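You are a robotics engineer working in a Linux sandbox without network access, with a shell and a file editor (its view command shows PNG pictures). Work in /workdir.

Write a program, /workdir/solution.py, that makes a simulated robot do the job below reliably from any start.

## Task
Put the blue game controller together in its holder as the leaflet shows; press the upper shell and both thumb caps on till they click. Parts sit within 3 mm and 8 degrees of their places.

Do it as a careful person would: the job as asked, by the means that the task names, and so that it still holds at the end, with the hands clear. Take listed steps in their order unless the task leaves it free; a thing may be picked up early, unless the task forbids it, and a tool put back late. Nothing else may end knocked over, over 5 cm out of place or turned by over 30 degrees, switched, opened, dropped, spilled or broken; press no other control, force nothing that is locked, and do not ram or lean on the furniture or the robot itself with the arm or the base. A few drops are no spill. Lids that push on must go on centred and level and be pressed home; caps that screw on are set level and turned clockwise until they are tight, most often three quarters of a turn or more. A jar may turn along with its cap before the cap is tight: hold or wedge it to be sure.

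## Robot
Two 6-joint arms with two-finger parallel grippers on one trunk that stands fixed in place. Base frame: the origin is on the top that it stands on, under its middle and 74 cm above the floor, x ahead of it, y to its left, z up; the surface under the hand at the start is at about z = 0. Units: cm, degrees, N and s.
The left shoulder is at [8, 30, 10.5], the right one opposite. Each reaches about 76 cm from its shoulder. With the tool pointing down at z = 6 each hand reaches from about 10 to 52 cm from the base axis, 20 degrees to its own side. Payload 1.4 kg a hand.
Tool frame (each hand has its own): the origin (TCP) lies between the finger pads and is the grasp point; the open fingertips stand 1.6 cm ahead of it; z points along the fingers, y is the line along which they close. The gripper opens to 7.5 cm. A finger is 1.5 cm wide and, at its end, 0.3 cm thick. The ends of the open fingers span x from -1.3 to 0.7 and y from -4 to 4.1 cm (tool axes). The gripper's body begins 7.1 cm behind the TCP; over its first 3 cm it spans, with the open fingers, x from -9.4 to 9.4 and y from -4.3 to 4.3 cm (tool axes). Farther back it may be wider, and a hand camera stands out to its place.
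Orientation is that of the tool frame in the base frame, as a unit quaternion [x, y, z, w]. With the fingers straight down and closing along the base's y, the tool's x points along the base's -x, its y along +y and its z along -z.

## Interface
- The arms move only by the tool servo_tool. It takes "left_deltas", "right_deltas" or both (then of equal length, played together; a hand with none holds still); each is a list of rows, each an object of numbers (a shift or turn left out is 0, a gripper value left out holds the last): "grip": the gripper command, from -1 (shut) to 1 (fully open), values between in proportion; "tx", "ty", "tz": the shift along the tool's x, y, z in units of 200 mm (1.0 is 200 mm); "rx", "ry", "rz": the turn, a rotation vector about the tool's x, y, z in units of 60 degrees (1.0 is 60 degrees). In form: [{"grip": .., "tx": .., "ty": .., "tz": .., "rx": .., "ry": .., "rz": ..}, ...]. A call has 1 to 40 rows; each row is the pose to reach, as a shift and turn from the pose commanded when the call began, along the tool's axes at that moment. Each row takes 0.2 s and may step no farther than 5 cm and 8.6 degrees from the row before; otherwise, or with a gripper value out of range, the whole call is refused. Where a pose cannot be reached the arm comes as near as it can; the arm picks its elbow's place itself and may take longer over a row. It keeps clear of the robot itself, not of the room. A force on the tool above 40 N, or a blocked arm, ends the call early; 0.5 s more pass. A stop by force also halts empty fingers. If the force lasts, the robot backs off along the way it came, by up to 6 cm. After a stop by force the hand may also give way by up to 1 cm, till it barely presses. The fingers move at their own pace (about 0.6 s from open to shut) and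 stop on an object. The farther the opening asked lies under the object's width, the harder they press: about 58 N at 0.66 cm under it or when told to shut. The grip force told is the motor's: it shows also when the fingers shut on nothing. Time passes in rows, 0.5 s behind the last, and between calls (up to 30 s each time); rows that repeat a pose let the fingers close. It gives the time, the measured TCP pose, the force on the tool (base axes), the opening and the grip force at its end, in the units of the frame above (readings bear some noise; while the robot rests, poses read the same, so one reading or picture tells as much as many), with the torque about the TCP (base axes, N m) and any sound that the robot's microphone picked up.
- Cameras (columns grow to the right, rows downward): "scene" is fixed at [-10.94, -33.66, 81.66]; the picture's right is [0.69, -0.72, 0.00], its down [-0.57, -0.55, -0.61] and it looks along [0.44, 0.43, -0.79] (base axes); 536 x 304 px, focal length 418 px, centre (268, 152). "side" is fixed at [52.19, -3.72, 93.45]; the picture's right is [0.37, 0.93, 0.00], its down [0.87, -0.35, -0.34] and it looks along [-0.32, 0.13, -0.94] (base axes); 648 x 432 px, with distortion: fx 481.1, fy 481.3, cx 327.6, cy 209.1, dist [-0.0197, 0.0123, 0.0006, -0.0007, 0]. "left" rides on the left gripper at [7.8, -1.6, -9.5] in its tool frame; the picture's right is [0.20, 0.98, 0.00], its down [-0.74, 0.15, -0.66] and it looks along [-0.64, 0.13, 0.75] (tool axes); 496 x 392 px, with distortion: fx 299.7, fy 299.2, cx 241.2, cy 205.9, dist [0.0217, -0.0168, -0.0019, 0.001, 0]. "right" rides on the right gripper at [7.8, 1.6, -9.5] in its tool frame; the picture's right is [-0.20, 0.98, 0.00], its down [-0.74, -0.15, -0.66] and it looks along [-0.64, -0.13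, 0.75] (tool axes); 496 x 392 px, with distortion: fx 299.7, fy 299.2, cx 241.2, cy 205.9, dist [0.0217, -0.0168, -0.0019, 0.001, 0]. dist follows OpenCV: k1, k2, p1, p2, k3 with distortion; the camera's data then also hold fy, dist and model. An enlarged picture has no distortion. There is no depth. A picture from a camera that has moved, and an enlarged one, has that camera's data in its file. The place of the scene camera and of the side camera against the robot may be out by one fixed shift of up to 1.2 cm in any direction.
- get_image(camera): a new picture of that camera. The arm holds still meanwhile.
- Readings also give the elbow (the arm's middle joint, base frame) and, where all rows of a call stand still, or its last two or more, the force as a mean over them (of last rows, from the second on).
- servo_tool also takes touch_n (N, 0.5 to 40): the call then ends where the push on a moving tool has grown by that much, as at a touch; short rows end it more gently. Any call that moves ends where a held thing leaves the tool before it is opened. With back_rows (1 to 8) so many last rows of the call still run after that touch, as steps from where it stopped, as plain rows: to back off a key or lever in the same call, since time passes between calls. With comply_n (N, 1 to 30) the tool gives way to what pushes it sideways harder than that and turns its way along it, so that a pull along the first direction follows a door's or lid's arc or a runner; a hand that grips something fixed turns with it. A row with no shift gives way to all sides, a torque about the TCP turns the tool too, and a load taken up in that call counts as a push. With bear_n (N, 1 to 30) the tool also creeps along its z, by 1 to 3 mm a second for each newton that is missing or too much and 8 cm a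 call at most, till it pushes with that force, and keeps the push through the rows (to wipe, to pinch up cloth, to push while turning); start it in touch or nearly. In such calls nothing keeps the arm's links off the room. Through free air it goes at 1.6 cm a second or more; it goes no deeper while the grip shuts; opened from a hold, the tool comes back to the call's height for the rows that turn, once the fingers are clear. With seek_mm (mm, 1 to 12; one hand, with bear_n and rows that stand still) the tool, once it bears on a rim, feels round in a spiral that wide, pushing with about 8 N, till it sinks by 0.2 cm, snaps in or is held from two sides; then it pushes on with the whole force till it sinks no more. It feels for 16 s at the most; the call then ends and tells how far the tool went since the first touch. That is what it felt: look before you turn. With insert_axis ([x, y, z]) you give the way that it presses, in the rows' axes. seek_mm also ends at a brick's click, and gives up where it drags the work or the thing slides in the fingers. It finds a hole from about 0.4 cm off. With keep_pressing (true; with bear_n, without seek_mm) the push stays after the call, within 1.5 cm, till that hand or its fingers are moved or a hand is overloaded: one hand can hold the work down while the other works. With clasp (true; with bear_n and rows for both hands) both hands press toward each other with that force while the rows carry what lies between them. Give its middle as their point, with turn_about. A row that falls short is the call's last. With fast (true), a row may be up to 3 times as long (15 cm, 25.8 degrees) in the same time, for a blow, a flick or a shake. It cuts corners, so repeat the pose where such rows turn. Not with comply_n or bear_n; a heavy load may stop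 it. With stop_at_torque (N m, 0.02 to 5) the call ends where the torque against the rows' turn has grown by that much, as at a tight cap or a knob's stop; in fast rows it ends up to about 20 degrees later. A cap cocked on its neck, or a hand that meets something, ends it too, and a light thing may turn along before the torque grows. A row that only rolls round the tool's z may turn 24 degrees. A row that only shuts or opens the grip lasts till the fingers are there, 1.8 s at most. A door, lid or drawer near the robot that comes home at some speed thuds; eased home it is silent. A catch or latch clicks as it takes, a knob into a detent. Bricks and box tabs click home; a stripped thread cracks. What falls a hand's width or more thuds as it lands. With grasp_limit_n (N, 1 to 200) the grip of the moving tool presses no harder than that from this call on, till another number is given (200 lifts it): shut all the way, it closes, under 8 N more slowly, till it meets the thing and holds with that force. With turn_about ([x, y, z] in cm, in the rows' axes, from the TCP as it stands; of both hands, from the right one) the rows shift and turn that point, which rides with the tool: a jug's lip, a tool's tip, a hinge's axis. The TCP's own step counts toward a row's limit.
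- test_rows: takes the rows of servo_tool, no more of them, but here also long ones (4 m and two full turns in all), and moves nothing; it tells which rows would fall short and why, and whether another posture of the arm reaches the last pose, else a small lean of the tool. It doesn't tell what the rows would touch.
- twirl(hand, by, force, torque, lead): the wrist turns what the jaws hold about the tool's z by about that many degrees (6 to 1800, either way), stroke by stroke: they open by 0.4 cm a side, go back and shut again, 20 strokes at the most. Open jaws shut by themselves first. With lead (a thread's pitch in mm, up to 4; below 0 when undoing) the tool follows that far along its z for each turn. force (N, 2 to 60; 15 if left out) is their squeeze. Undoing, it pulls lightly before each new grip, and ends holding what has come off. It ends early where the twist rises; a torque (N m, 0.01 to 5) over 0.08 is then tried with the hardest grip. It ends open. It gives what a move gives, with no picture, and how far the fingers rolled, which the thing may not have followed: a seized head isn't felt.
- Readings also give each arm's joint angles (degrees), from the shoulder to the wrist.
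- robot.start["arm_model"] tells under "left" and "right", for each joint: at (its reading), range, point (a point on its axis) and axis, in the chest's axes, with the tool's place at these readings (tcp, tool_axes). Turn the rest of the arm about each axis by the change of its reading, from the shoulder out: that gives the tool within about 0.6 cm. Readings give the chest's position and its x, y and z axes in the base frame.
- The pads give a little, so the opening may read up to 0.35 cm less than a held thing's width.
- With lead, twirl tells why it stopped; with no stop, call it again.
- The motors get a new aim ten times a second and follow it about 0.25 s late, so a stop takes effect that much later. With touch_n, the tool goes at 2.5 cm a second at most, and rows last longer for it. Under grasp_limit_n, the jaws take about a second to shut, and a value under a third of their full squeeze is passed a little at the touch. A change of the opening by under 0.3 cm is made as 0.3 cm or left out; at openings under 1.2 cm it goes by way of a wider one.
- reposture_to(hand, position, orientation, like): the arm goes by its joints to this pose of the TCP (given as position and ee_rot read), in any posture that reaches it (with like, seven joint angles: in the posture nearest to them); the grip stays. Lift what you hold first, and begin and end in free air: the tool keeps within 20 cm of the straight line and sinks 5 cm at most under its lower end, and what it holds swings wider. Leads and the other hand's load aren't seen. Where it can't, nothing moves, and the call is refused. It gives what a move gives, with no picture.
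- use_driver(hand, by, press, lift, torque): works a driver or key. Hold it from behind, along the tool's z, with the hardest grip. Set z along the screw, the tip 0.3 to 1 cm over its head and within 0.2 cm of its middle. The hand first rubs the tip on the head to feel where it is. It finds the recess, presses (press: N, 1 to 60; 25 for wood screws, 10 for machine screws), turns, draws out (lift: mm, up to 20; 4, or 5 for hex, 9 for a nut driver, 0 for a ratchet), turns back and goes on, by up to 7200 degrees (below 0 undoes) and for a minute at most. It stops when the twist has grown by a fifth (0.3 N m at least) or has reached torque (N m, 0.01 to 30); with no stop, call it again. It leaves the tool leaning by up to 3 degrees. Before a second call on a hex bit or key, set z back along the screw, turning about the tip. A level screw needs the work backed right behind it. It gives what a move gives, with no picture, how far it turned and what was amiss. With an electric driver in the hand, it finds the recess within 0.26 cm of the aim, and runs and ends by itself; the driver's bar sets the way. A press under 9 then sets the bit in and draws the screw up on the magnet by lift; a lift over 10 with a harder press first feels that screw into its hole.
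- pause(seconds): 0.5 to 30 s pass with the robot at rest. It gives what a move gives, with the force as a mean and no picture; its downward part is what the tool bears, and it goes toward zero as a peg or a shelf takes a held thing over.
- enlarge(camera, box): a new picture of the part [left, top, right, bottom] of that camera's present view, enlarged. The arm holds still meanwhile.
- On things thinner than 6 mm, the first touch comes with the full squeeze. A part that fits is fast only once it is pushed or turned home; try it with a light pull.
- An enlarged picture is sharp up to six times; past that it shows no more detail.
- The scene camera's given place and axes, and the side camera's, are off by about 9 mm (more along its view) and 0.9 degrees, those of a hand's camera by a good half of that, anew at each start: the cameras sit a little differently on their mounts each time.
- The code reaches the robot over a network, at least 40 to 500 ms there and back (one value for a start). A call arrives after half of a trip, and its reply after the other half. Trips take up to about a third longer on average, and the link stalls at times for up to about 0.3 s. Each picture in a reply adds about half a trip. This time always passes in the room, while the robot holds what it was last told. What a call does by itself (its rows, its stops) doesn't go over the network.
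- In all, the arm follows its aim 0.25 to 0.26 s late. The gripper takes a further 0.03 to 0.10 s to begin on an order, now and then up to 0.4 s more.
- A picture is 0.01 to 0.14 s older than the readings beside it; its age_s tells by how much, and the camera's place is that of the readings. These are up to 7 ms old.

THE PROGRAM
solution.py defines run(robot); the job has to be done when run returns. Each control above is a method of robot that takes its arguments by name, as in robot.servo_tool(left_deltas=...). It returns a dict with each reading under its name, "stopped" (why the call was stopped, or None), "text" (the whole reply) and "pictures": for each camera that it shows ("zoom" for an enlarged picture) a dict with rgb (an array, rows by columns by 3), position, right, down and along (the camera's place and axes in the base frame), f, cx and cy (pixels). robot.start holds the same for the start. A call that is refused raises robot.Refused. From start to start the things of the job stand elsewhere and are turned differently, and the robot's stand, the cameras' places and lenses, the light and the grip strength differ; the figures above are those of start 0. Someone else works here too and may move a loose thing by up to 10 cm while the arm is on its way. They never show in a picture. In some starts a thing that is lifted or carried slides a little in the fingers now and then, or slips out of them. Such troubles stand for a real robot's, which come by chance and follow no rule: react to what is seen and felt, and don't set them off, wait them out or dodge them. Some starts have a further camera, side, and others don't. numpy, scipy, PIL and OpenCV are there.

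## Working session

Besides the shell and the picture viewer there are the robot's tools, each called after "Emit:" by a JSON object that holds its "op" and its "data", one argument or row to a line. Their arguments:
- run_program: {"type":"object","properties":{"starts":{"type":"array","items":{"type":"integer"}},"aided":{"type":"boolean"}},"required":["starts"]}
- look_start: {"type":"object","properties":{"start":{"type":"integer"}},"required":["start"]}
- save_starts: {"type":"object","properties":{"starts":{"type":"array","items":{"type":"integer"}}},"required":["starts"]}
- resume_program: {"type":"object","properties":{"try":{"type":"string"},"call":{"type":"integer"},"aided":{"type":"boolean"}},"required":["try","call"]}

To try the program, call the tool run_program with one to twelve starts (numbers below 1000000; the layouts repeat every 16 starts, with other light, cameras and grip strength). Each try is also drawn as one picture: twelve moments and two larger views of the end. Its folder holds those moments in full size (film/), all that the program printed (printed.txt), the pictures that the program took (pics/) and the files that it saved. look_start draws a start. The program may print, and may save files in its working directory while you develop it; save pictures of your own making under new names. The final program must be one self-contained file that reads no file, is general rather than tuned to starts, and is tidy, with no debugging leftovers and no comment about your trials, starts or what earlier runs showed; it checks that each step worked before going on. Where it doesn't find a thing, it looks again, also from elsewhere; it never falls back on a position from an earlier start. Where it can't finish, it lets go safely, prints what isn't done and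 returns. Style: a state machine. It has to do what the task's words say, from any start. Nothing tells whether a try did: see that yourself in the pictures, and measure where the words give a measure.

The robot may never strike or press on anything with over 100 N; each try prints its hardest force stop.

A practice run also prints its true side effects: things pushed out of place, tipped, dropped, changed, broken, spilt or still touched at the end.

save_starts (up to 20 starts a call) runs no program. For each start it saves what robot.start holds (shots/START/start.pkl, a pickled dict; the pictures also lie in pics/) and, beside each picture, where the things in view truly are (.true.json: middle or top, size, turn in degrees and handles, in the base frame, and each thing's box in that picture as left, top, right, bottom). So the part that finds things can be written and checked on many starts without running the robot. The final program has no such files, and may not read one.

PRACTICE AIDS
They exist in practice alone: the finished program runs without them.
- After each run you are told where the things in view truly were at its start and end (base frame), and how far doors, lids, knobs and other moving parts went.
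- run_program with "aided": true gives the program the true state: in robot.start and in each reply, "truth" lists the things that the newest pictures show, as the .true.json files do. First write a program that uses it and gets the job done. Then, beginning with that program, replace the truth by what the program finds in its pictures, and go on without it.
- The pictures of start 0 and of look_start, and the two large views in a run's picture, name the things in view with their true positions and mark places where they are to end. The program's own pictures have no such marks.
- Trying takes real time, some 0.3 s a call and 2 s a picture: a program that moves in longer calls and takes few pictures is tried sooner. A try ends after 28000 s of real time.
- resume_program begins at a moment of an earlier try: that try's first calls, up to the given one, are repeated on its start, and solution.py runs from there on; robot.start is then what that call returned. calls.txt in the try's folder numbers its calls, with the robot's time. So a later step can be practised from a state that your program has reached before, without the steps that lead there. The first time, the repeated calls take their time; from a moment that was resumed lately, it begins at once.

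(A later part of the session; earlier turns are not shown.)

Emit:
{"op": "run_program", "data": {
  "starts": [17,22,48,51,52,53,54,55,58,59,61,62],
  "aided": false
}}

```text
start 17: the program crashed; ended at 938 s after 667 calls; force stops 0; side effects: none; picture: runs/044_start17/film.png
truly, at the start (base frame, cm): red rumble motor middle [28.3, 14.8, 1.2], turned -44.0 degrees; yellow rumble motor middle [32.1, 48.1, 1.2], turned 52.0 degrees; battery pack middle [23.5, 31.6, 0.6], turned -59.0 degrees; controller board middle [23.1, 46.5, 1.1], turned 66.0 degrees; cross key middle [39.4, 4.2, 0.9], turned -119.0 degrees; orange key row middle [27.8, -6.2, 0.9], turned 145.0 degrees; upper controller shell middle [19.5, 6.9, 1.0], turned -86.0 degrees; thumb cap middle [45.1, 13.2, 0.9], turned -7.0 degrees; thumb cap middle [48.4, 20.9, 0.9], turned -16.0 degrees; keypad board middle [47.0, -25.0, 2.4], turned -90.0 degrees; lower controller shell middle [36.8, 22.0, 1.7], turned -90.0 degrees; key switch middle [33.2, -25.5, 0.8], turned -90.0 degrees; long board rest middle [47.0, -25.0, 0.7], turned -90.0 degrees; keypad case middle [36.2, -40.0, 1.0], turned -90.0 degrees; key switch middle [32.8, -20.5, 0.8], turned -90.0 degrees; small board rest middle [46.5, 41.0, 0.7], turned -90.0 degrees
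truly, at the end (base frame, cm): red rumble motor middle [34.2, 27.9, 2.1], turned -41.0 degrees; yellow rumble motor middle [34.2, 16.0, 2.1], turned -179.0 degrees; controller board middle [38.4, 22.0, 3.2], turned -90.0 degrees; cross key middle [39.9, 8.7, 0.9], turned -97.0 degrees; orange key row middle [39.8, 21.9, 3.2], turned 90.0 degrees; upper controller shell middle [19.5, 6.9, 1.0], turned -86.0 degrees; thumb cap middle [45.1, 13.2, 0.9], turned -7.0 degrees; thumb cap middle [48.4, 20.9, 0.9], turned -16.0 degrees; lower controller shell middle [36.7, 21.9, 1.7], turned -90.0 degrees; keypad board middle [47.0, -25.0, 2.4], turned -90.0 degrees; key switch middle [33.2, -25.5, 0.8], turned -90.0 degrees; long board rest middle [47.0, -25.0, 0.7], turned -90.0 degrees; keypad case middle [36.2, -40.0, 1.0], turned -90.0 degrees; key switch middle [32.8, -20.5, 0.8], turned -90.0 degrees; thumb cap rest middle [49.0, 5.0, 0.7], turned -90.0 degrees; key switch middle [27.4, -20.5, 0.8], turned -90.0 degrees
Traceback (most recent call last):
  File "solution.py", line 2314, in run
    job.run(); L('END')
    ~~~~~~~^^
  File "solution.py", line 1662, in run
    state = state()
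  File "solution.py", line 2295, in g
    try: r=f(s)
           ~^^^
  File "solution.py", line 1734, in review
    if self.sits(part):
       ~~~~~~~~~^^^^^^
  File "solution.py", line 2111, in sits
    view, seat = self.sight_seat(part), self.seat(part)
                 ~~~~~~~~~~~~~~~^^^^^^
  File "solution.py", line 2103, in sight_seat
    fit = close_fit(views, guides, bench.holder, (1, 1, *hand.doubt, 3), others, 0.8)
  File "solution.py", line 2206, in close_fit
    f=_close_fit(views,mesh,guess,slack,others,*a,**k); f.args=(views,mesh,guess,slack,others)
  File "solution.py", line 547, in close_fit
    starts = [(2.0, guess), (5.0, guess)] + [(5.0, T) for _, T in sweep(views[0], mesh, [guess], radius, others)]
                                                                  ~~~~~^^^^^^^^^^^^^^^^^^^^^^^^^^^^^^^^^^^^^^^^^
  File "solution.py", line 520, in sweep
    cell = max(1.0, view.f / depth * np.ptp(mesh.points[:, :2], axis=0).max() / 70, view.f / depth * radius / 28)
                                     ~~~~~~^^^^^^^^^^^^^^^^^^^^^^^^^^^^
ValueError: zero-size array to reduction operation maximum which has no identity

start 22: the program ran to its end; ended at 1196 s after 950 calls; force stops 1, the hardest at 40 N; side effects: none; picture: runs/044_start22/film.png
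truly, at the start (base frame, cm): red rumble motor middle [42.4, -2.8, 1.2], turned 23.0 degrees; yellow rumble motor middle [18.1, 19.4, 1.2], turned 71.0 degrees; battery pack middle [36.7, 25.6, 0.6], turned 65.0 degrees; controller board middle [21.2, 9.1, 1.1], turned 73.0 degrees; cross key middle [13.9, 7.4, 0.9], turned 14.0 degrees; orange key row middle [29.2, -12.9, 0.9], turned 34.0 degrees; upper controller shell middle [40.5, -13.9, 1.0], turned -94.0 degrees; thumb cap middle [27.0, -2.1, 0.9], turned 95.0 degrees; thumb cap middle [49.0, 16.3, 0.9], turned -34.0 degrees; small board rest middle [46.5, 31.0, 0.7], turned -90.0 degrees; key switch middle [32.8, -30.5, 0.8], turned -90.0 degrees; key switch middle [33.2, -25.5, 0.8], turned -90.0 degrees; keypad board middle [47.0, -35.0, 2.4], turned -90.0 degrees; key switch middle [33.2, -35.5, 0.8], turned -90.0 degrees; long board rest middle [47.0, -35.0, 0.7], turned -90.0 degrees; key switch middle [27.4, -30.5, 0.8], turned -90.0 degrees
truly, at the end (base frame, cm): controller board middle [38.5, 11.9, 3.2], turned -91.0 degrees; cross key middle [37.7, 11.9, 3.2], turned 89.0 degrees; orange key row middle [40.0, 11.9, 3.2], turned -91.0 degrees; upper controller shell middle [36.8, 12.0, 2.8], turned -90.0 degrees; thumb cap middle [38.6, 16.9, 4.3], turned 2.0 degrees; thumb cap middle [38.5, 6.9, 4.3], turned 113.0 degrees; small board rest middle [46.5, 31.0, 0.7], turned -90.0 degrees; key switch middle [32.8, -30.5, 0.8], turned -90.0 degrees; keypad board middle [47.0, -35.0, 2.4], turned -90.0 degrees; key switch middle [33.2, -25.5, 0.8], turned -90.0 degrees; key switch middle [33.2, -35.5, 0.8], turned -90.0 degrees; long board rest middle [47.0, -35.0, 0.7], turned -90.0 degrees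; key switch middle [27.4, -30.5, 0.8], turned -90.0 degrees; key switch middle [27.0, -25.5, 0.8], turned -90.0 degrees; key switch middle [27.0, -35.5, 0.8], turned -90.0 degrees; lower controller shell middle [36.8, 12.0, 1.7], turned -90.0 degrees
the controller is assembled

start 48: the program ran to its end; ended at 1540 s after 1008 calls; force stops 0; side effects: none; picture: runs/044_start48/film.png
truly, at the start (base frame, cm): red rumble motor middle [34.8, 17.3, 1.2], turned -2.0 degrees; yellow rumble motor middle [11.7, 13.7, 1.2], turned -55.0 degrees; battery pack middle [35.9, 5.2, 0.6], turned -165.0 degrees; controller board middle [26.3, 35.8, 1.1], turned -5.0 degrees; cross key middle [44.2, -16.1, 0.9], turned -142.0 degrees; orange key row middle [17.3, 4.2, 0.9], turned 3.0 degrees; upper controller shell middle [23.8, -11.8, 1.0], turned -80.0 degrees; thumb cap middle [39.9, 20.4, 0.9], turned -136.0 degrees; thumb cap middle [30.4, 24.6, 0.9], turned -95.0 degrees; small board rest middle [36.5, 31.0, 0.7], turned -90.0 degrees; keypad board middle [37.0, -35.0, 2.4], turned -90.0 degrees; key switch middle [22.8, -30.5, 0.8], turned -90.0 degrees; key switch middle [23.2, -25.5, 0.8], turned -90.0 degrees; key switch middle [23.2, -35.5, 0.8], turned -90.0 degrees; leaflet middle [53.6, 12.0, 13.3], turned -90.0 degrees; lower controller shell middle [26.8, 12.0, 1.7], turned -90.0 degrees
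truly, at the end (base frame, cm): controller board middle [28.5, 12.0, 3.2], turned -90.0 degrees; cross key middle [27.6, 12.0, 3.2], turned 0.0 degrees; orange key row middle [30.0, 12.0, 3.2], turned -90.0 degrees; upper controller shell middle [26.8, 12.0, 2.8], turned -90.0 degrees; thumb cap middle [28.5, 7.0, 4.3], turned -4.0 degrees; thumb cap middle [28.5, 17.0, 4.3], turned 134.0 degrees; small board rest middle [36.5, 31.0, 0.7], turned -90.0 degrees; keypad board middle [37.0, -35.0, 2.4], turned -90.0 degrees; key switch middle [22.8, -30.5, 0.8], turned -90.0 degrees; key switch middle [23.2, -25.5, 0.8], turned -90.0 degrees; key switch middle [23.2, -35.5, 0.8], turned -90.0 degrees; leaflet middle [53.6, 12.0, 13.3], turned -90.0 degrees; lower controller shell middle [26.8, 12.0, 1.7], turned -90.0 degrees; key switch middle [17.4, -30.5, 0.8], turned -90.0 degrees; key switch middle [17.0, -25.5, 0.8], turned -90.0 degrees; leaflet middle [53.6, -50.0, 13.3], turned -90.0 degrees
the controller is assembled

start 51: the program ran to its end; ended at 586 s after 597 calls; force stops 0; side effects: gp motor heavy is still touched; picture: runs/044_start51/film.png
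truly, at the start (base frame, cm): red rumble motor middle [44.0, 24.4, 1.2], turned -179.0 degrees; yellow rumble motor middle [19.0, 31.0, 1.2], turned -131.0 degrees; battery pack middle [22.8, 37.6, 0.6], turned 142.0 degrees; controller board middle [38.4, 38.6, 1.1], turned -171.0 degrees; cross key middle [32.4, 9.0, 0.9], turned -158.0 degrees; orange key row middle [28.2, 29.0, 0.9], turned 64.0 degrees; upper controller shell middle [36.0, -5.1, 1.0], turned 149.0 degrees; thumb cap middle [22.6, 13.1, 0.9], turned 42.0 degrees; thumb cap middle [22.4, 21.5, 0.9], turned -176.0 degrees; lower controller shell middle [36.8, 22.0, 1.7], turned -90.0 degrees; small board rest middle [45.5, 34.5, 0.7], turned -101.0 degrees; keypad board middle [47.0, -25.0, 2.4], turned -90.0 degrees; key switch middle [33.2, -25.5, 0.8], turned -90.0 degrees; long board rest middle [47.0, -25.0, 0.7], turned -90.0 degrees; keypad case middle [36.2, -40.0, 1.0], turned -90.0 degrees; key switch middle [32.8, -20.5, 0.8], turned -90.0 degrees
truly, at the end (base frame, cm): red rumble motor middle [33.2, 28.5, 6.8], turned 74.0 degrees; yellow rumble motor middle [19.0, 31.0, 1.2], turned -131.0 degrees; battery pack middle [22.8, 37.6, 0.6], turned 142.0 degrees; controller board middle [38.4, 38.6, 1.1], turned -171.0 degrees; cross key middle [32.4, 9.0, 0.9], turned -158.0 degrees; orange key row middle [28.2, 29.0, 0.9], turned 64.0 degrees; upper controller shell middle [36.1, -5.5, 1.0], turned 150.0 degrees; thumb cap middle [22.6, 13.1, 0.9], turned 42.0 degrees; thumb cap middle [22.4, 21.5, 0.9], turned -176.0 degrees; keypad board middle [47.0, -25.0, 2.4], turned -90.0 degrees; key switch middle [33.2, -25.5, 0.8], turned -90.0 degrees; long board rest middle [47.0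, -25.0, 0.7], turned -90.0 degrees; keypad case middle [36.2, -40.0, 1.0], turned -90.0 degrees; small board rest middle [45.5, 34.5, 0.7], turned -101.0 degrees; key switch middle [32.8, -20.5, 0.8], turned -90.0 degrees; key switch middle [27.4, -20.5, 0.8], turned -90.0 degrees

start 52: the program ran to its end; ended at 1428 s after 1102 calls; force stops 0; side effects: none; picture: runs/044_start52/film.png
truly, at the start (base frame, cm): red rumble motor middle [39.0, 39.5, 1.2], turned 83.0 degrees; yellow rumble motor middle [21.1, 39.5, 1.2], turned -130.0 degrees; battery pack middle [34.8, 30.7, 0.6], turned -79.0 degrees; controller board middle [36.0, 30.3, 2.2], turned 178.0 degrees; cross key middle [34.5, -3.1, 0.9], turned -56.0 degrees; orange key row middle [27.1, -5.9, 0.9], turned -124.0 degrees; upper controller shell middle [19.7, 13.4, 1.0], turned -172.0 degrees; thumb cap middle [48.1, 7.7, 0.9], turned -91.0 degrees; thumb cap middle [48.7, 20.3, 0.9], turned 156.0 degrees; small board rest middle [46.5, 31.0, 0.7], turned -90.0 degrees; key switch middle [32.8, -30.5, 0.8], turned -90.0 degrees; keypad board middle [47.0, -35.0, 2.4], turned -90.0 degrees; key switch middle [33.2, -35.5, 0.8], turned -90.0 degrees; long board rest middle [47.0, -35.0, 0.7], turned -90.0 degrees; lower controller shell middle [36.8, 12.0, 1.7], turned -90.0 degrees; keypad case middle [36.2, -50.0, 1.0], turned -90.0 degrees
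truly, at the end (base frame, cm): controller board middle [38.5, 11.9, 3.2], turned -90.0 degrees; cross key middle [37.7, 11.9, 3.2], turned 90.0 degrees; orange key row middle [39.9, 12.0, 3.2], turned -90.0 degrees; upper controller shell middle [36.8, 12.0, 2.8], turned -90.0 degrees; thumb cap middle [38.5, 16.9, 4.3], turned 50.0 degrees; thumb cap middle [38.6, 6.9, 4.3], turned -79.0 degrees; small board rest middle [46.5, 31.0, 0.7], turned -90.0 degrees; key switch middle [32.8, -30.5, 0.8], turned -90.0 degrees; key switch middle [33.2, -25.5, 0.8], turned -90.0 degrees; key switch middle [33.2, -35.5, 0.8], turned -90.0 degrees; keypad board middle [47.0, -35.0, 2.4], turned -90.0 degrees; long board rest middle [47.0, -35.0, 0.7], turned -90.0 degrees; lower controller shell middle [36.8, 12.0, 1.7], turned -90.0 degrees; keypad case middle [36.2, -50.0, 1.0], turned -90.0 degrees; leaflet middle [62.6, 15.8, 13.3], turned -89.0 degrees; thumb cap rest middle [49.0, -5.0, 0.7], turned -90.0 degrees
the controller is assembled

start 53: the program ran to its end; ended at 1188 s after 963 calls; force stops 0; side effects: none; picture: runs/044_start53/film.png
truly, at the start (base frame, cm): red rumble motor middle [12.6, -0.5, 1.2], turned 64.0 degrees; yellow rumble motor middle [25.0, 39.2, 1.2], turned -55.0 degrees; battery pack middle [23.4, 5.5, 0.6], turned 101.0 degrees; controller board middle [44.3, 36.4, 2.0], turned 112.0 degrees; cross key middle [24.7, 17.8, 0.9], turned 168.0 degrees; orange key row middle [59.8, -13.0, 0.9], turned -153.0 degrees; upper controller shell middle [32.6, -8.7, 1.0], turned -107.0 degrees; thumb cap middle [47.0, 5.5, 0.9], turned 83.0 degrees; thumb cap middle [15.6, 7.7, 0.9], turned 145.0 degrees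; small board rest middle [44.7, 28.6, 0.7], turned -102.0 degrees; key switch middle [32.8, -30.5, 0.8], turned -90.0 degrees; keypad board middle [47.0, -35.0, 2.4], turned -90.0 degrees; key switch middle [33.2, -35.5, 0.8], turned -90.0 degrees; key switch middle [27.4, -30.5, 0.8], turned -90.0 degrees; key switch middle [27.0, -35.5, 0.8], turned -90.0 degrees; lower controller shell middle [36.8, 12.0, 1.7], turned -90.0 degrees
truly, at the end (base frame, cm): controller board middle [38.4, 11.9, 3.2], turned -90.0 degrees; cross key middle [37.6, 11.9, 3.2], turned 0.0 degrees; orange key row middle [39.9, 11.9, 3.2], turned -91.0 degrees; upper controller shell middle [36.7, 11.9, 2.8], turned -90.0 degrees; thumb cap middle [38.4, 16.9, 4.3], turned 94.0 degrees; thumb cap middle [38.4, 6.9, 4.3], turned -64.0 degrees; small board rest middle [44.7, 28.6, 0.7], turned -102.0 degrees; keypad board middle [47.0, -35.0, 2.4], turned -90.0 degrees; key switch middle [32.8, -30.5, 0.8], turned -90.0 degrees; key switch middle [33.2, -35.5, 0.8], turned -90.0 degrees; key switch middle [27.4, -30.5, 0.8], turned -90.0 degrees; key switch middle [27.0, -35.5, 0.8], turned -90.0 degrees; lower controller shell middle [36.7, 11.9, 1.7], turned -90.0 degrees; keypad case middle [36.2, -50.0, 1.0], turned -90.0 degrees; leaflet middle [62.0, 16.1, 13.3], turned -89.0 degrees; thumb cap rest middle [49.0, -5.0, 0.7], turned -90.0 degrees
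the controller is assembled

start 54: the program ran to its end; ended at 1337 s after 774 calls; force stops 0; side effects: none; picture: runs/044_start54/film.png
truly, at the start (base frame, cm): red rumble motor middle [42.4, -2.8, 1.2], turned 23.0 degrees; yellow rumble motor middle [18.1, 19.4, 1.2], turned 71.0 degrees; battery pack middle [36.7, 25.6, 0.6], turned 65.0 degrees; controller board middle [21.2, 9.1, 1.1], turned 73.0 degrees; cross key middle [13.9, 7.4, 0.9], turned 14.0 degrees; orange key row middle [29.2, -12.9, 0.9], turned 34.0 degrees; upper controller shell middle [40.5, -13.9, 1.0], turned -94.0 degrees; thumb cap middle [27.0, -2.1, 0.9], turned 95.0 degrees; thumb cap middle [49.0, 16.3, 0.9], turned -34.0 degrees; small board rest middle [46.5, 31.0, 0.7], turned -90.0 degrees; key switch middle [32.8, -30.5, 0.8], turned -90.0 degrees; key switch middle [33.2, -25.5, 0.8], turned -90.0 degrees; keypad board middle [47.0, -35.0, 2.4], turned -90.0 degrees; key switch middle [33.2, -35.5, 0.8], turned -90.0 degrees; long board rest middle [47.0, -35.0, 0.7], turned -90.0 degrees; key switch middle [27.4, -30.5, 0.8], turned -90.0 degrees
truly, at the end (base frame, cm): red rumble motor middle [34.4, 17.9, 2.1], turned -64.0 degrees; yellow rumble motor middle [34.3, 6.0, 2.1], turned 53.0 degrees; controller board middle [38.0, 11.5, 3.4], turned -80.0 degrees; cross key middle [13.9, 7.4, 0.9], turned 14.0 degrees; orange key row middle [26.3, 5.4, 0.4], turned 115.0 degrees; upper controller shell middle [14.9, -5.4, 1.0], turned -93.0 degrees; thumb cap middle [27.0, -2.1, 0.9], turned 95.0 degrees; thumb cap middle [49.0, 16.3, 0.9], turned -34.0 degrees; key switch middle [32.8, -30.5, 0.8], turned -90.0 degrees; keypad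 board middle [47.0, -35.0, 2.4], turned -90.0 degrees; key switch middle [33.2, -25.5, 0.8], turned -90.0 degrees; key switch middle [33.2, -35.5, 0.8], turned -90.0 degrees; long board rest middle [47.0, -35.0, 0.7], turned -90.0 degrees; key switch middle [27.4, -30.5, 0.8], turned -90.0 degrees; key switch middle [27.0, -25.5, 0.8], turned -90.0 degrees; key switch middle [27.0, -35.5, 0.8], turned -90.0 degrees

start 55: the program ran to its end; ended at 1531 s after 1156 calls; force stops 0; side effects: none; picture: runs/044_start55/film.png
truly, at the start (base frame, cm): red rumble motor middle [16.6, 0.3, 1.2], turned 105.0 degrees; yellow rumble motor middle [45.6, 20.8, 1.2], turned 177.0 degrees; battery pack middle [30.4, 39.7, 0.6], turned -94.0 degrees; controller board middle [18.3, 30.5, 1.1], turned -88.0 degrees; cross key middle [13.1, 24.4, 0.9], turned -93.0 degrees; orange key row middle [28.1, 10.0, 0.9], turned -105.0 degrees; upper controller shell middle [35.4, -6.4, 1.0], turned -86.0 degrees; thumb cap middle [37.1, -23.3, 0.9], turned -83.0 degrees; thumb cap middle [23.3, -9.0, 0.9], turned 172.0 degrees; small board rest middle [46.5, 31.0, 0.7], turned -90.0 degrees; keypad board middle [47.0, -35.0, 2.4], turned -90.0 degrees; key switch middle [33.2, -25.5, 0.8], turned -90.0 degrees; key switch middle [33.2, -35.5, 0.8], turned -90.0 degrees; key switch middle [27.4, -30.5, 0.8], turned -90.0 degrees; lower controller shell middle [36.8, 12.0, 1.7], turned -90.0 degrees; keypad case middle [36.2, -50.0, 1.0], turned -90.0 degrees
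truly, at the end (base frame, cm): controller board middle [38.2, 14.7, 3.6], turned -100.0 degrees; cross key middle [37.5, 14.8, 3.8], turned -10.0 degrees; orange key row middle [39.7, 14.4, 3.4], turned -100.0 degrees; upper controller shell middle [36.4, 15.1, 3.5], turned -100.0 degrees; thumb cap middle [37.5, 9.8, 4.7], turned -67.0 degrees; thumb cap middle [39.3, 19.6, 4.7], turned -122.0 degrees; key switch middle [33.2, -25.5, 0.8], turned -90.0 degrees; small board rest middle [46.5, 31.0, 0.7], turned -90.0 degrees; keypad board middle [47.0, -35.0, 2.4], turned -90.0 degrees; key switch middle [33.2, -35.5, 0.8], turned -90.0 degrees; long board rest middle [47.0, -35.0, 0.7], turned -90.0 degrees; key switch middle [27.4, -30.5, 0.8], turned -90.0 degrees; lower controller shell middle [36.3, 15.1, 2.4], turned -100.0 degrees; keypad case middle [36.2, -50.0, 1.0], turned -90.0 degrees; thumb cap rest middle [49.0, -5.0, 0.7], turned -90.0 degrees; leaflet middle [63.6, -50.0, 13.3], turned -90.0 degrees
the controller is assembled

start 58: the program ran to its end; ended at 1457 s after 1027 calls; force stops 1, the hardest at 40 N; side effects: none; picture: runs/044_start58/film.png
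truly, at the start (base frame, cm): red rumble motor middle [18.4, -0.4, 1.2], turned 168.0 degrees; yellow rumble motor middle [41.9, 26.0, 1.2], turned 65.0 degrees; battery pack middle [16.9, 14.2, 0.6], turned -94.0 degrees; controller board middle [54.5, 40.7, 1.1], turned 159.0 degrees; cross key middle [25.1, -4.7, 0.9], turned 128.0 degrees; orange key row middle [44.7, 4.5, 0.9], turned -128.0 degrees; upper controller shell middle [35.8, -9.6, 1.0], turned -99.0 degrees; thumb cap middle [20.7, 21.2, 0.9], turned 47.0 degrees; thumb cap middle [45.7, -1.4, 0.9], turned 115.0 degrees; key switch middle [32.8, -30.5, 0.8], turned -90.0 degrees; keypad board middle [47.0, -35.0, 2.4], turned -90.0 degrees; key switch middle [33.2, -25.5, 0.8], turned -90.0 degrees; key switch middle [33.2, -35.5, 0.8], turned -90.0 degrees; long board rest middle [47.0, -35.0, 0.7], turned -90.0 degrees; small board rest middle [49.5, 33.1, 0.7], turned -89.0 degrees; key switch middle [27.4, -30.5, 0.8], turned -90.0 degrees
truly, at the end (base frame, cm): controller board middle [38.4, 11.9, 3.2], turned -90.0 degrees; cross key middle [37.6, 11.9, 3.2], turned -90.0 degrees; orange key row middle [39.9, 11.9, 3.2], turned 90.0 degrees; upper controller shell middle [36.8, 12.0, 2.8], turned -90.0 degrees; thumb cap middle [38.5, 6.9, 4.3], turned 81.0 degrees; thumb cap middle [38.4, 16.9, 4.3], turned -75.0 degrees; key switch middle [33.2, -25.5, 0.8], turned -90.0 degrees; key switch middle [32.8, -30.5, 0.8], turned -90.0 degrees; keypad board middle [47.0, -35.0, 2.4], turned -90.0 degrees; key switch middle [33.2, -35.5, 0.8], turned -90.0 degrees; small board rest middle [49.5, 33.1, 0.7], turned -89.0 degrees; long board rest middle [47.0, -35.0, 0.7], turned -90.0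 degrees; key switch middle [27.4, -30.5, 0.8], turned -90.0 degrees; key switch middle [27.0, -25.5, 0.8], turned -90.0 degrees; lower controller shell middle [36.8, 12.0, 1.7], turned -90.0 degrees; keypad case middle [36.2, -50.0, 1.0], turned -90.0 degrees
the controller is assembled

start 59: the program ran to its end; ended at 1004 s after 981 calls; force stops 0; side effects: none; picture: runs/044_start59/film.png
truly, at the start (base frame, cm): red rumble motor middle [13.5, 57.3, 1.2], turned -106.0 degrees; yellow rumble motor middle [38.7, 54.0, 1.2], turned 92.0 degrees; battery pack middle [21.2, 47.1, 0.6], turned -157.0 degrees; controller board middle [33.4, 65.6, 1.1], turned -143.0 degrees; cross key middle [27.4, 34.0, 0.9], turned 126.0 degrees; orange key row middle [17.7, 20.7, 0.9], turned 35.0 degrees; upper controller shell middle [36.4, 18.0, 1.0], turned 150.0 degrees; thumb cap middle [49.8, 46.8, 0.9], turned 6.0 degrees; thumb cap middle [17.9, 37.5, 0.9], turned -47.0 degrees; keypad case middle [36.2, -20.0, 1.0], turned -90.0 degrees; keypad battery middle [46.5, -43.5, 0.5], turned -90.0 degrees; small board rest middle [40.3, 62.3, 0.7], turned -72.0 degrees; leaflet middle [63.6, -20.0, 13.3], turned -90.0 degrees; key switch middle [33.2, -5.5, 0.8], turned -90.0 degrees; keypad board middle [47.0, -5.0, 2.4], turned -90.0 degrees; long board rest middle [47.0, -5.0, 0.7], turned -90.0 degrees
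truly, at the end (base frame, cm): controller board middle [38.5, 41.9, 3.2], turned -90.0 degrees; cross key middle [37.7, 41.9, 3.2], turned -90.0 degrees; orange key row middle [39.9, 41.9, 3.2], turned -90.0 degrees; upper controller shell middle [36.8, 42.0, 2.8], turned -90.0 degrees; thumb cap middle [38.5, 46.9, 4.3], turned 24.0 degrees; thumb cap middle [38.5, 36.9, 4.3], turned -98.0 degrees; keypad case middle [36.2, -20.0, 1.0], turned -90.0 degrees; keypad battery middle [46.5, -43.5, 0.5], turned -90.0 degrees; small board rest middle [40.3, 62.3, 0.7], turned -72.0 degrees; leaflet middle [63.6, -20.0, 13.3], turned -90.0 degrees; key switch middle [33.2, -5.5, 0.8], turned -90.0 degrees; keypad board middle [47.0, -5.0, 2.4], turned -90.0 degrees; long board rest middle [47.0, -5.0, 0.7], turned -90.0 degrees; key switch middle [27.0, -5.5, 0.8], turned -90.0 degrees; lower controller shell middle [36.8, 42.0, 1.7], turned -90.0 degrees; key switch middle [32.8, -0.5, 0.8], turned -90.0 degrees
the controller is assembled

start 61: the program ran to its end; ended at 650 s after 665 calls; force stops 0; side effects: none; picture: runs/044_start61/film.png
truly, at the start (base frame, cm): red rumble motor middle [28.4, 47.9, 1.2], turned 146.0 degrees; yellow rumble motor middle [16.1, 45.5, 1.2], turned 161.0 degrees; battery pack middle [16.8, 38.8, 0.6], turned -160.0 degrees; controller board middle [33.9, 35.9, 1.1], turned -171.0 degrees; cross key middle [27.1, 14.1, 0.9], turned 20.0 degrees; orange key row middle [24.8, 24.4, 0.9], turned 169.0 degrees; upper controller shell middle [30.1, -0.5, 1.0], turned -117.0 degrees; thumb cap middle [16.7, 17.0, 0.9], turned -53.0 degrees; thumb cap middle [26.2, 19.6, 0.9], turned -64.0 degrees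; keypad board middle [47.0, -25.0, 2.4], turned -90.0 degrees; lower controller shell middle [36.8, 22.0, 1.7], turned -90.0 degrees; key switch middle [33.2, -25.5, 0.8], turned -90.0 degrees; long board rest middle [47.0, -25.0, 0.7], turned -90.0 degrees; keypad case middle [36.2, -40.0, 1.0], turned -90.0 degrees; key switch middle [32.8, -20.5, 0.8], turned -90.0 degrees; small board rest middle [46.5, 41.0, 0.7], turned -90.0 degrees
truly, at the end (base frame, cm): controller board middle [38.5, 22.0, 3.2], turned -90.0 degrees; cross key middle [37.7, 22.0, 3.2], turned 0.0 degrees; orange key row middle [39.9, 22.0, 3.2], turned 91.0 degrees; upper controller shell middle [36.8, 22.0, 2.8], turned -90.0 degrees; thumb cap middle [38.5, 27.0, 4.3], turned -5.0 degrees; thumb cap middle [38.5, 17.0, 4.3], turned -79.0 degrees; keypad board middle [47.0, -25.0, 2.4], turned -90.0 degrees; lower controller shell middle [36.8, 22.0, 1.7], turned -90.0 degrees; key switch middle [33.2, -25.5, 0.8], turned -90.0 degrees; long board rest middle [47.0, -25.0, 0.7], turned -90.0 degrees; keypad case middle [36.2, -40.0, 1.0], turned -90.0 degrees; key switch middle [32.8, -20.5, 0.8], turned -90.0 degrees; small board rest middle [46.5, 41.0, 0.7], turned -90.0 degrees; key switch middle [27.0, -25.5, 0.8], turned -90.0 degrees; key switch middle [27.4, -20.5, 0.8], turned -90.0 degrees; key switch middle [33.2, -15.5, 0.8], turned -90.0 degrees
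the controller is assembled

start 62: the program ran to its end; ended at 772 s after 341 calls; force stops 0; side effects: none; picture: runs/044_start62/film.png
truly, at the start (base frame, cm): red rumble motor middle [23.6, 7.5, 1.2], turned 67.0 degrees; yellow rumble motor middle [28.5, 33.9, 1.2], turned -85.0 degrees; battery pack middle [17.2, 17.7, 0.6], turned -85.0 degrees; controller board middle [37.7, 30.8, 1.1], turned -180.0 degrees; cross key middle [14.5, 1.6, 0.9], turned -145.0 degrees; orange key row middle [45.6, 7.5, 0.9], turned 1.0 degrees; upper controller shell middle [38.6, -7.8, 1.0], turned 89.0 degrees; thumb cap middle [29.3, -4.7, 0.9], turned 112.0 degrees; thumb cap middle [23.9, 0.6, 0.9], turned -120.0 degrees; keypad board middle [47.0, -30.0, 2.4], turned -90.0 degrees; long board rest middle [47.0, -30.0, 0.7], turned -90.0 degrees; key switch middle [32.8, -25.5, 0.8], turned -90.0 degrees; small board rest middle [46.5, 36.0, 0.7], turned -90.0 degrees; lower controller shell middle [36.8, 17.0, 1.7], turned -90.0 degrees; key switch middle [27.4, -25.5, 0.8], turned -90.0 degrees; keypad case middle [36.2, -45.0, 1.0], turned -90.0 degrees
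truly, at the end (base frame, cm): red rumble motor middle [4.6, 16.5, 1.0], turned 167.0 degrees; yellow rumble motor middle [28.5, 33.9, 1.2], turned -85.0 degrees; battery pack middle [17.0, 17.9, 0.6], turned -85.0 degrees; controller board middle [37.7, 30.8, 1.1], turned -180.0 degrees; cross key middle [14.5, 1.6, 0.9], turned -145.0 degrees; orange key row middle [45.6, 7.5, 0.9], turned 1.0 degrees; upper controller shell middle [38.6, -7.8, 1.0], turned 89.0 degrees; thumb cap middle [29.3, -4.7, 0.9], turned 112.0 degrees; thumb cap middle [23.9, 0.6, 0.9], turned -120.0 degrees; keypad board middle [47.0, -30.0, 2.4], turned -90.0 degrees; long board rest middle [47.0, -30.0, 0.7], turned -90.0 degrees; key switch middle [32.8, -25.5, 0.8], turned -90.0 degrees; key switch middle [33.2, -20.5, 0.8], turned -90.0 degrees; key switch middle [27.4, -25.5, 0.8], turned -90.0 degrees; key switch middle [27.0, -20.5, 0.8], turned -90.0 degrees; keypad case middle [36.2, -45.0, 1.0], turned -90.0 degrees
```

```bash
cd /workdir && ls && wc -l src/*.py
```

```text
__pycache__
build.sh
dev
lg
mont.py
pics
runs
shots
solution.py
src
start0
tools_montage.py
tools_truth.py
    80 src/a_head.py
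   109 src/b_mesh.py
   119 src/c_models.py
   265 src/d_fit.py
   267 src/e_arm.py
   176 src/f_room.py
   136 src/g_parts.py
   311 src/h_bench.py
   176 src/i_plan.py
   536 src/j_job.py
  2175 total
```

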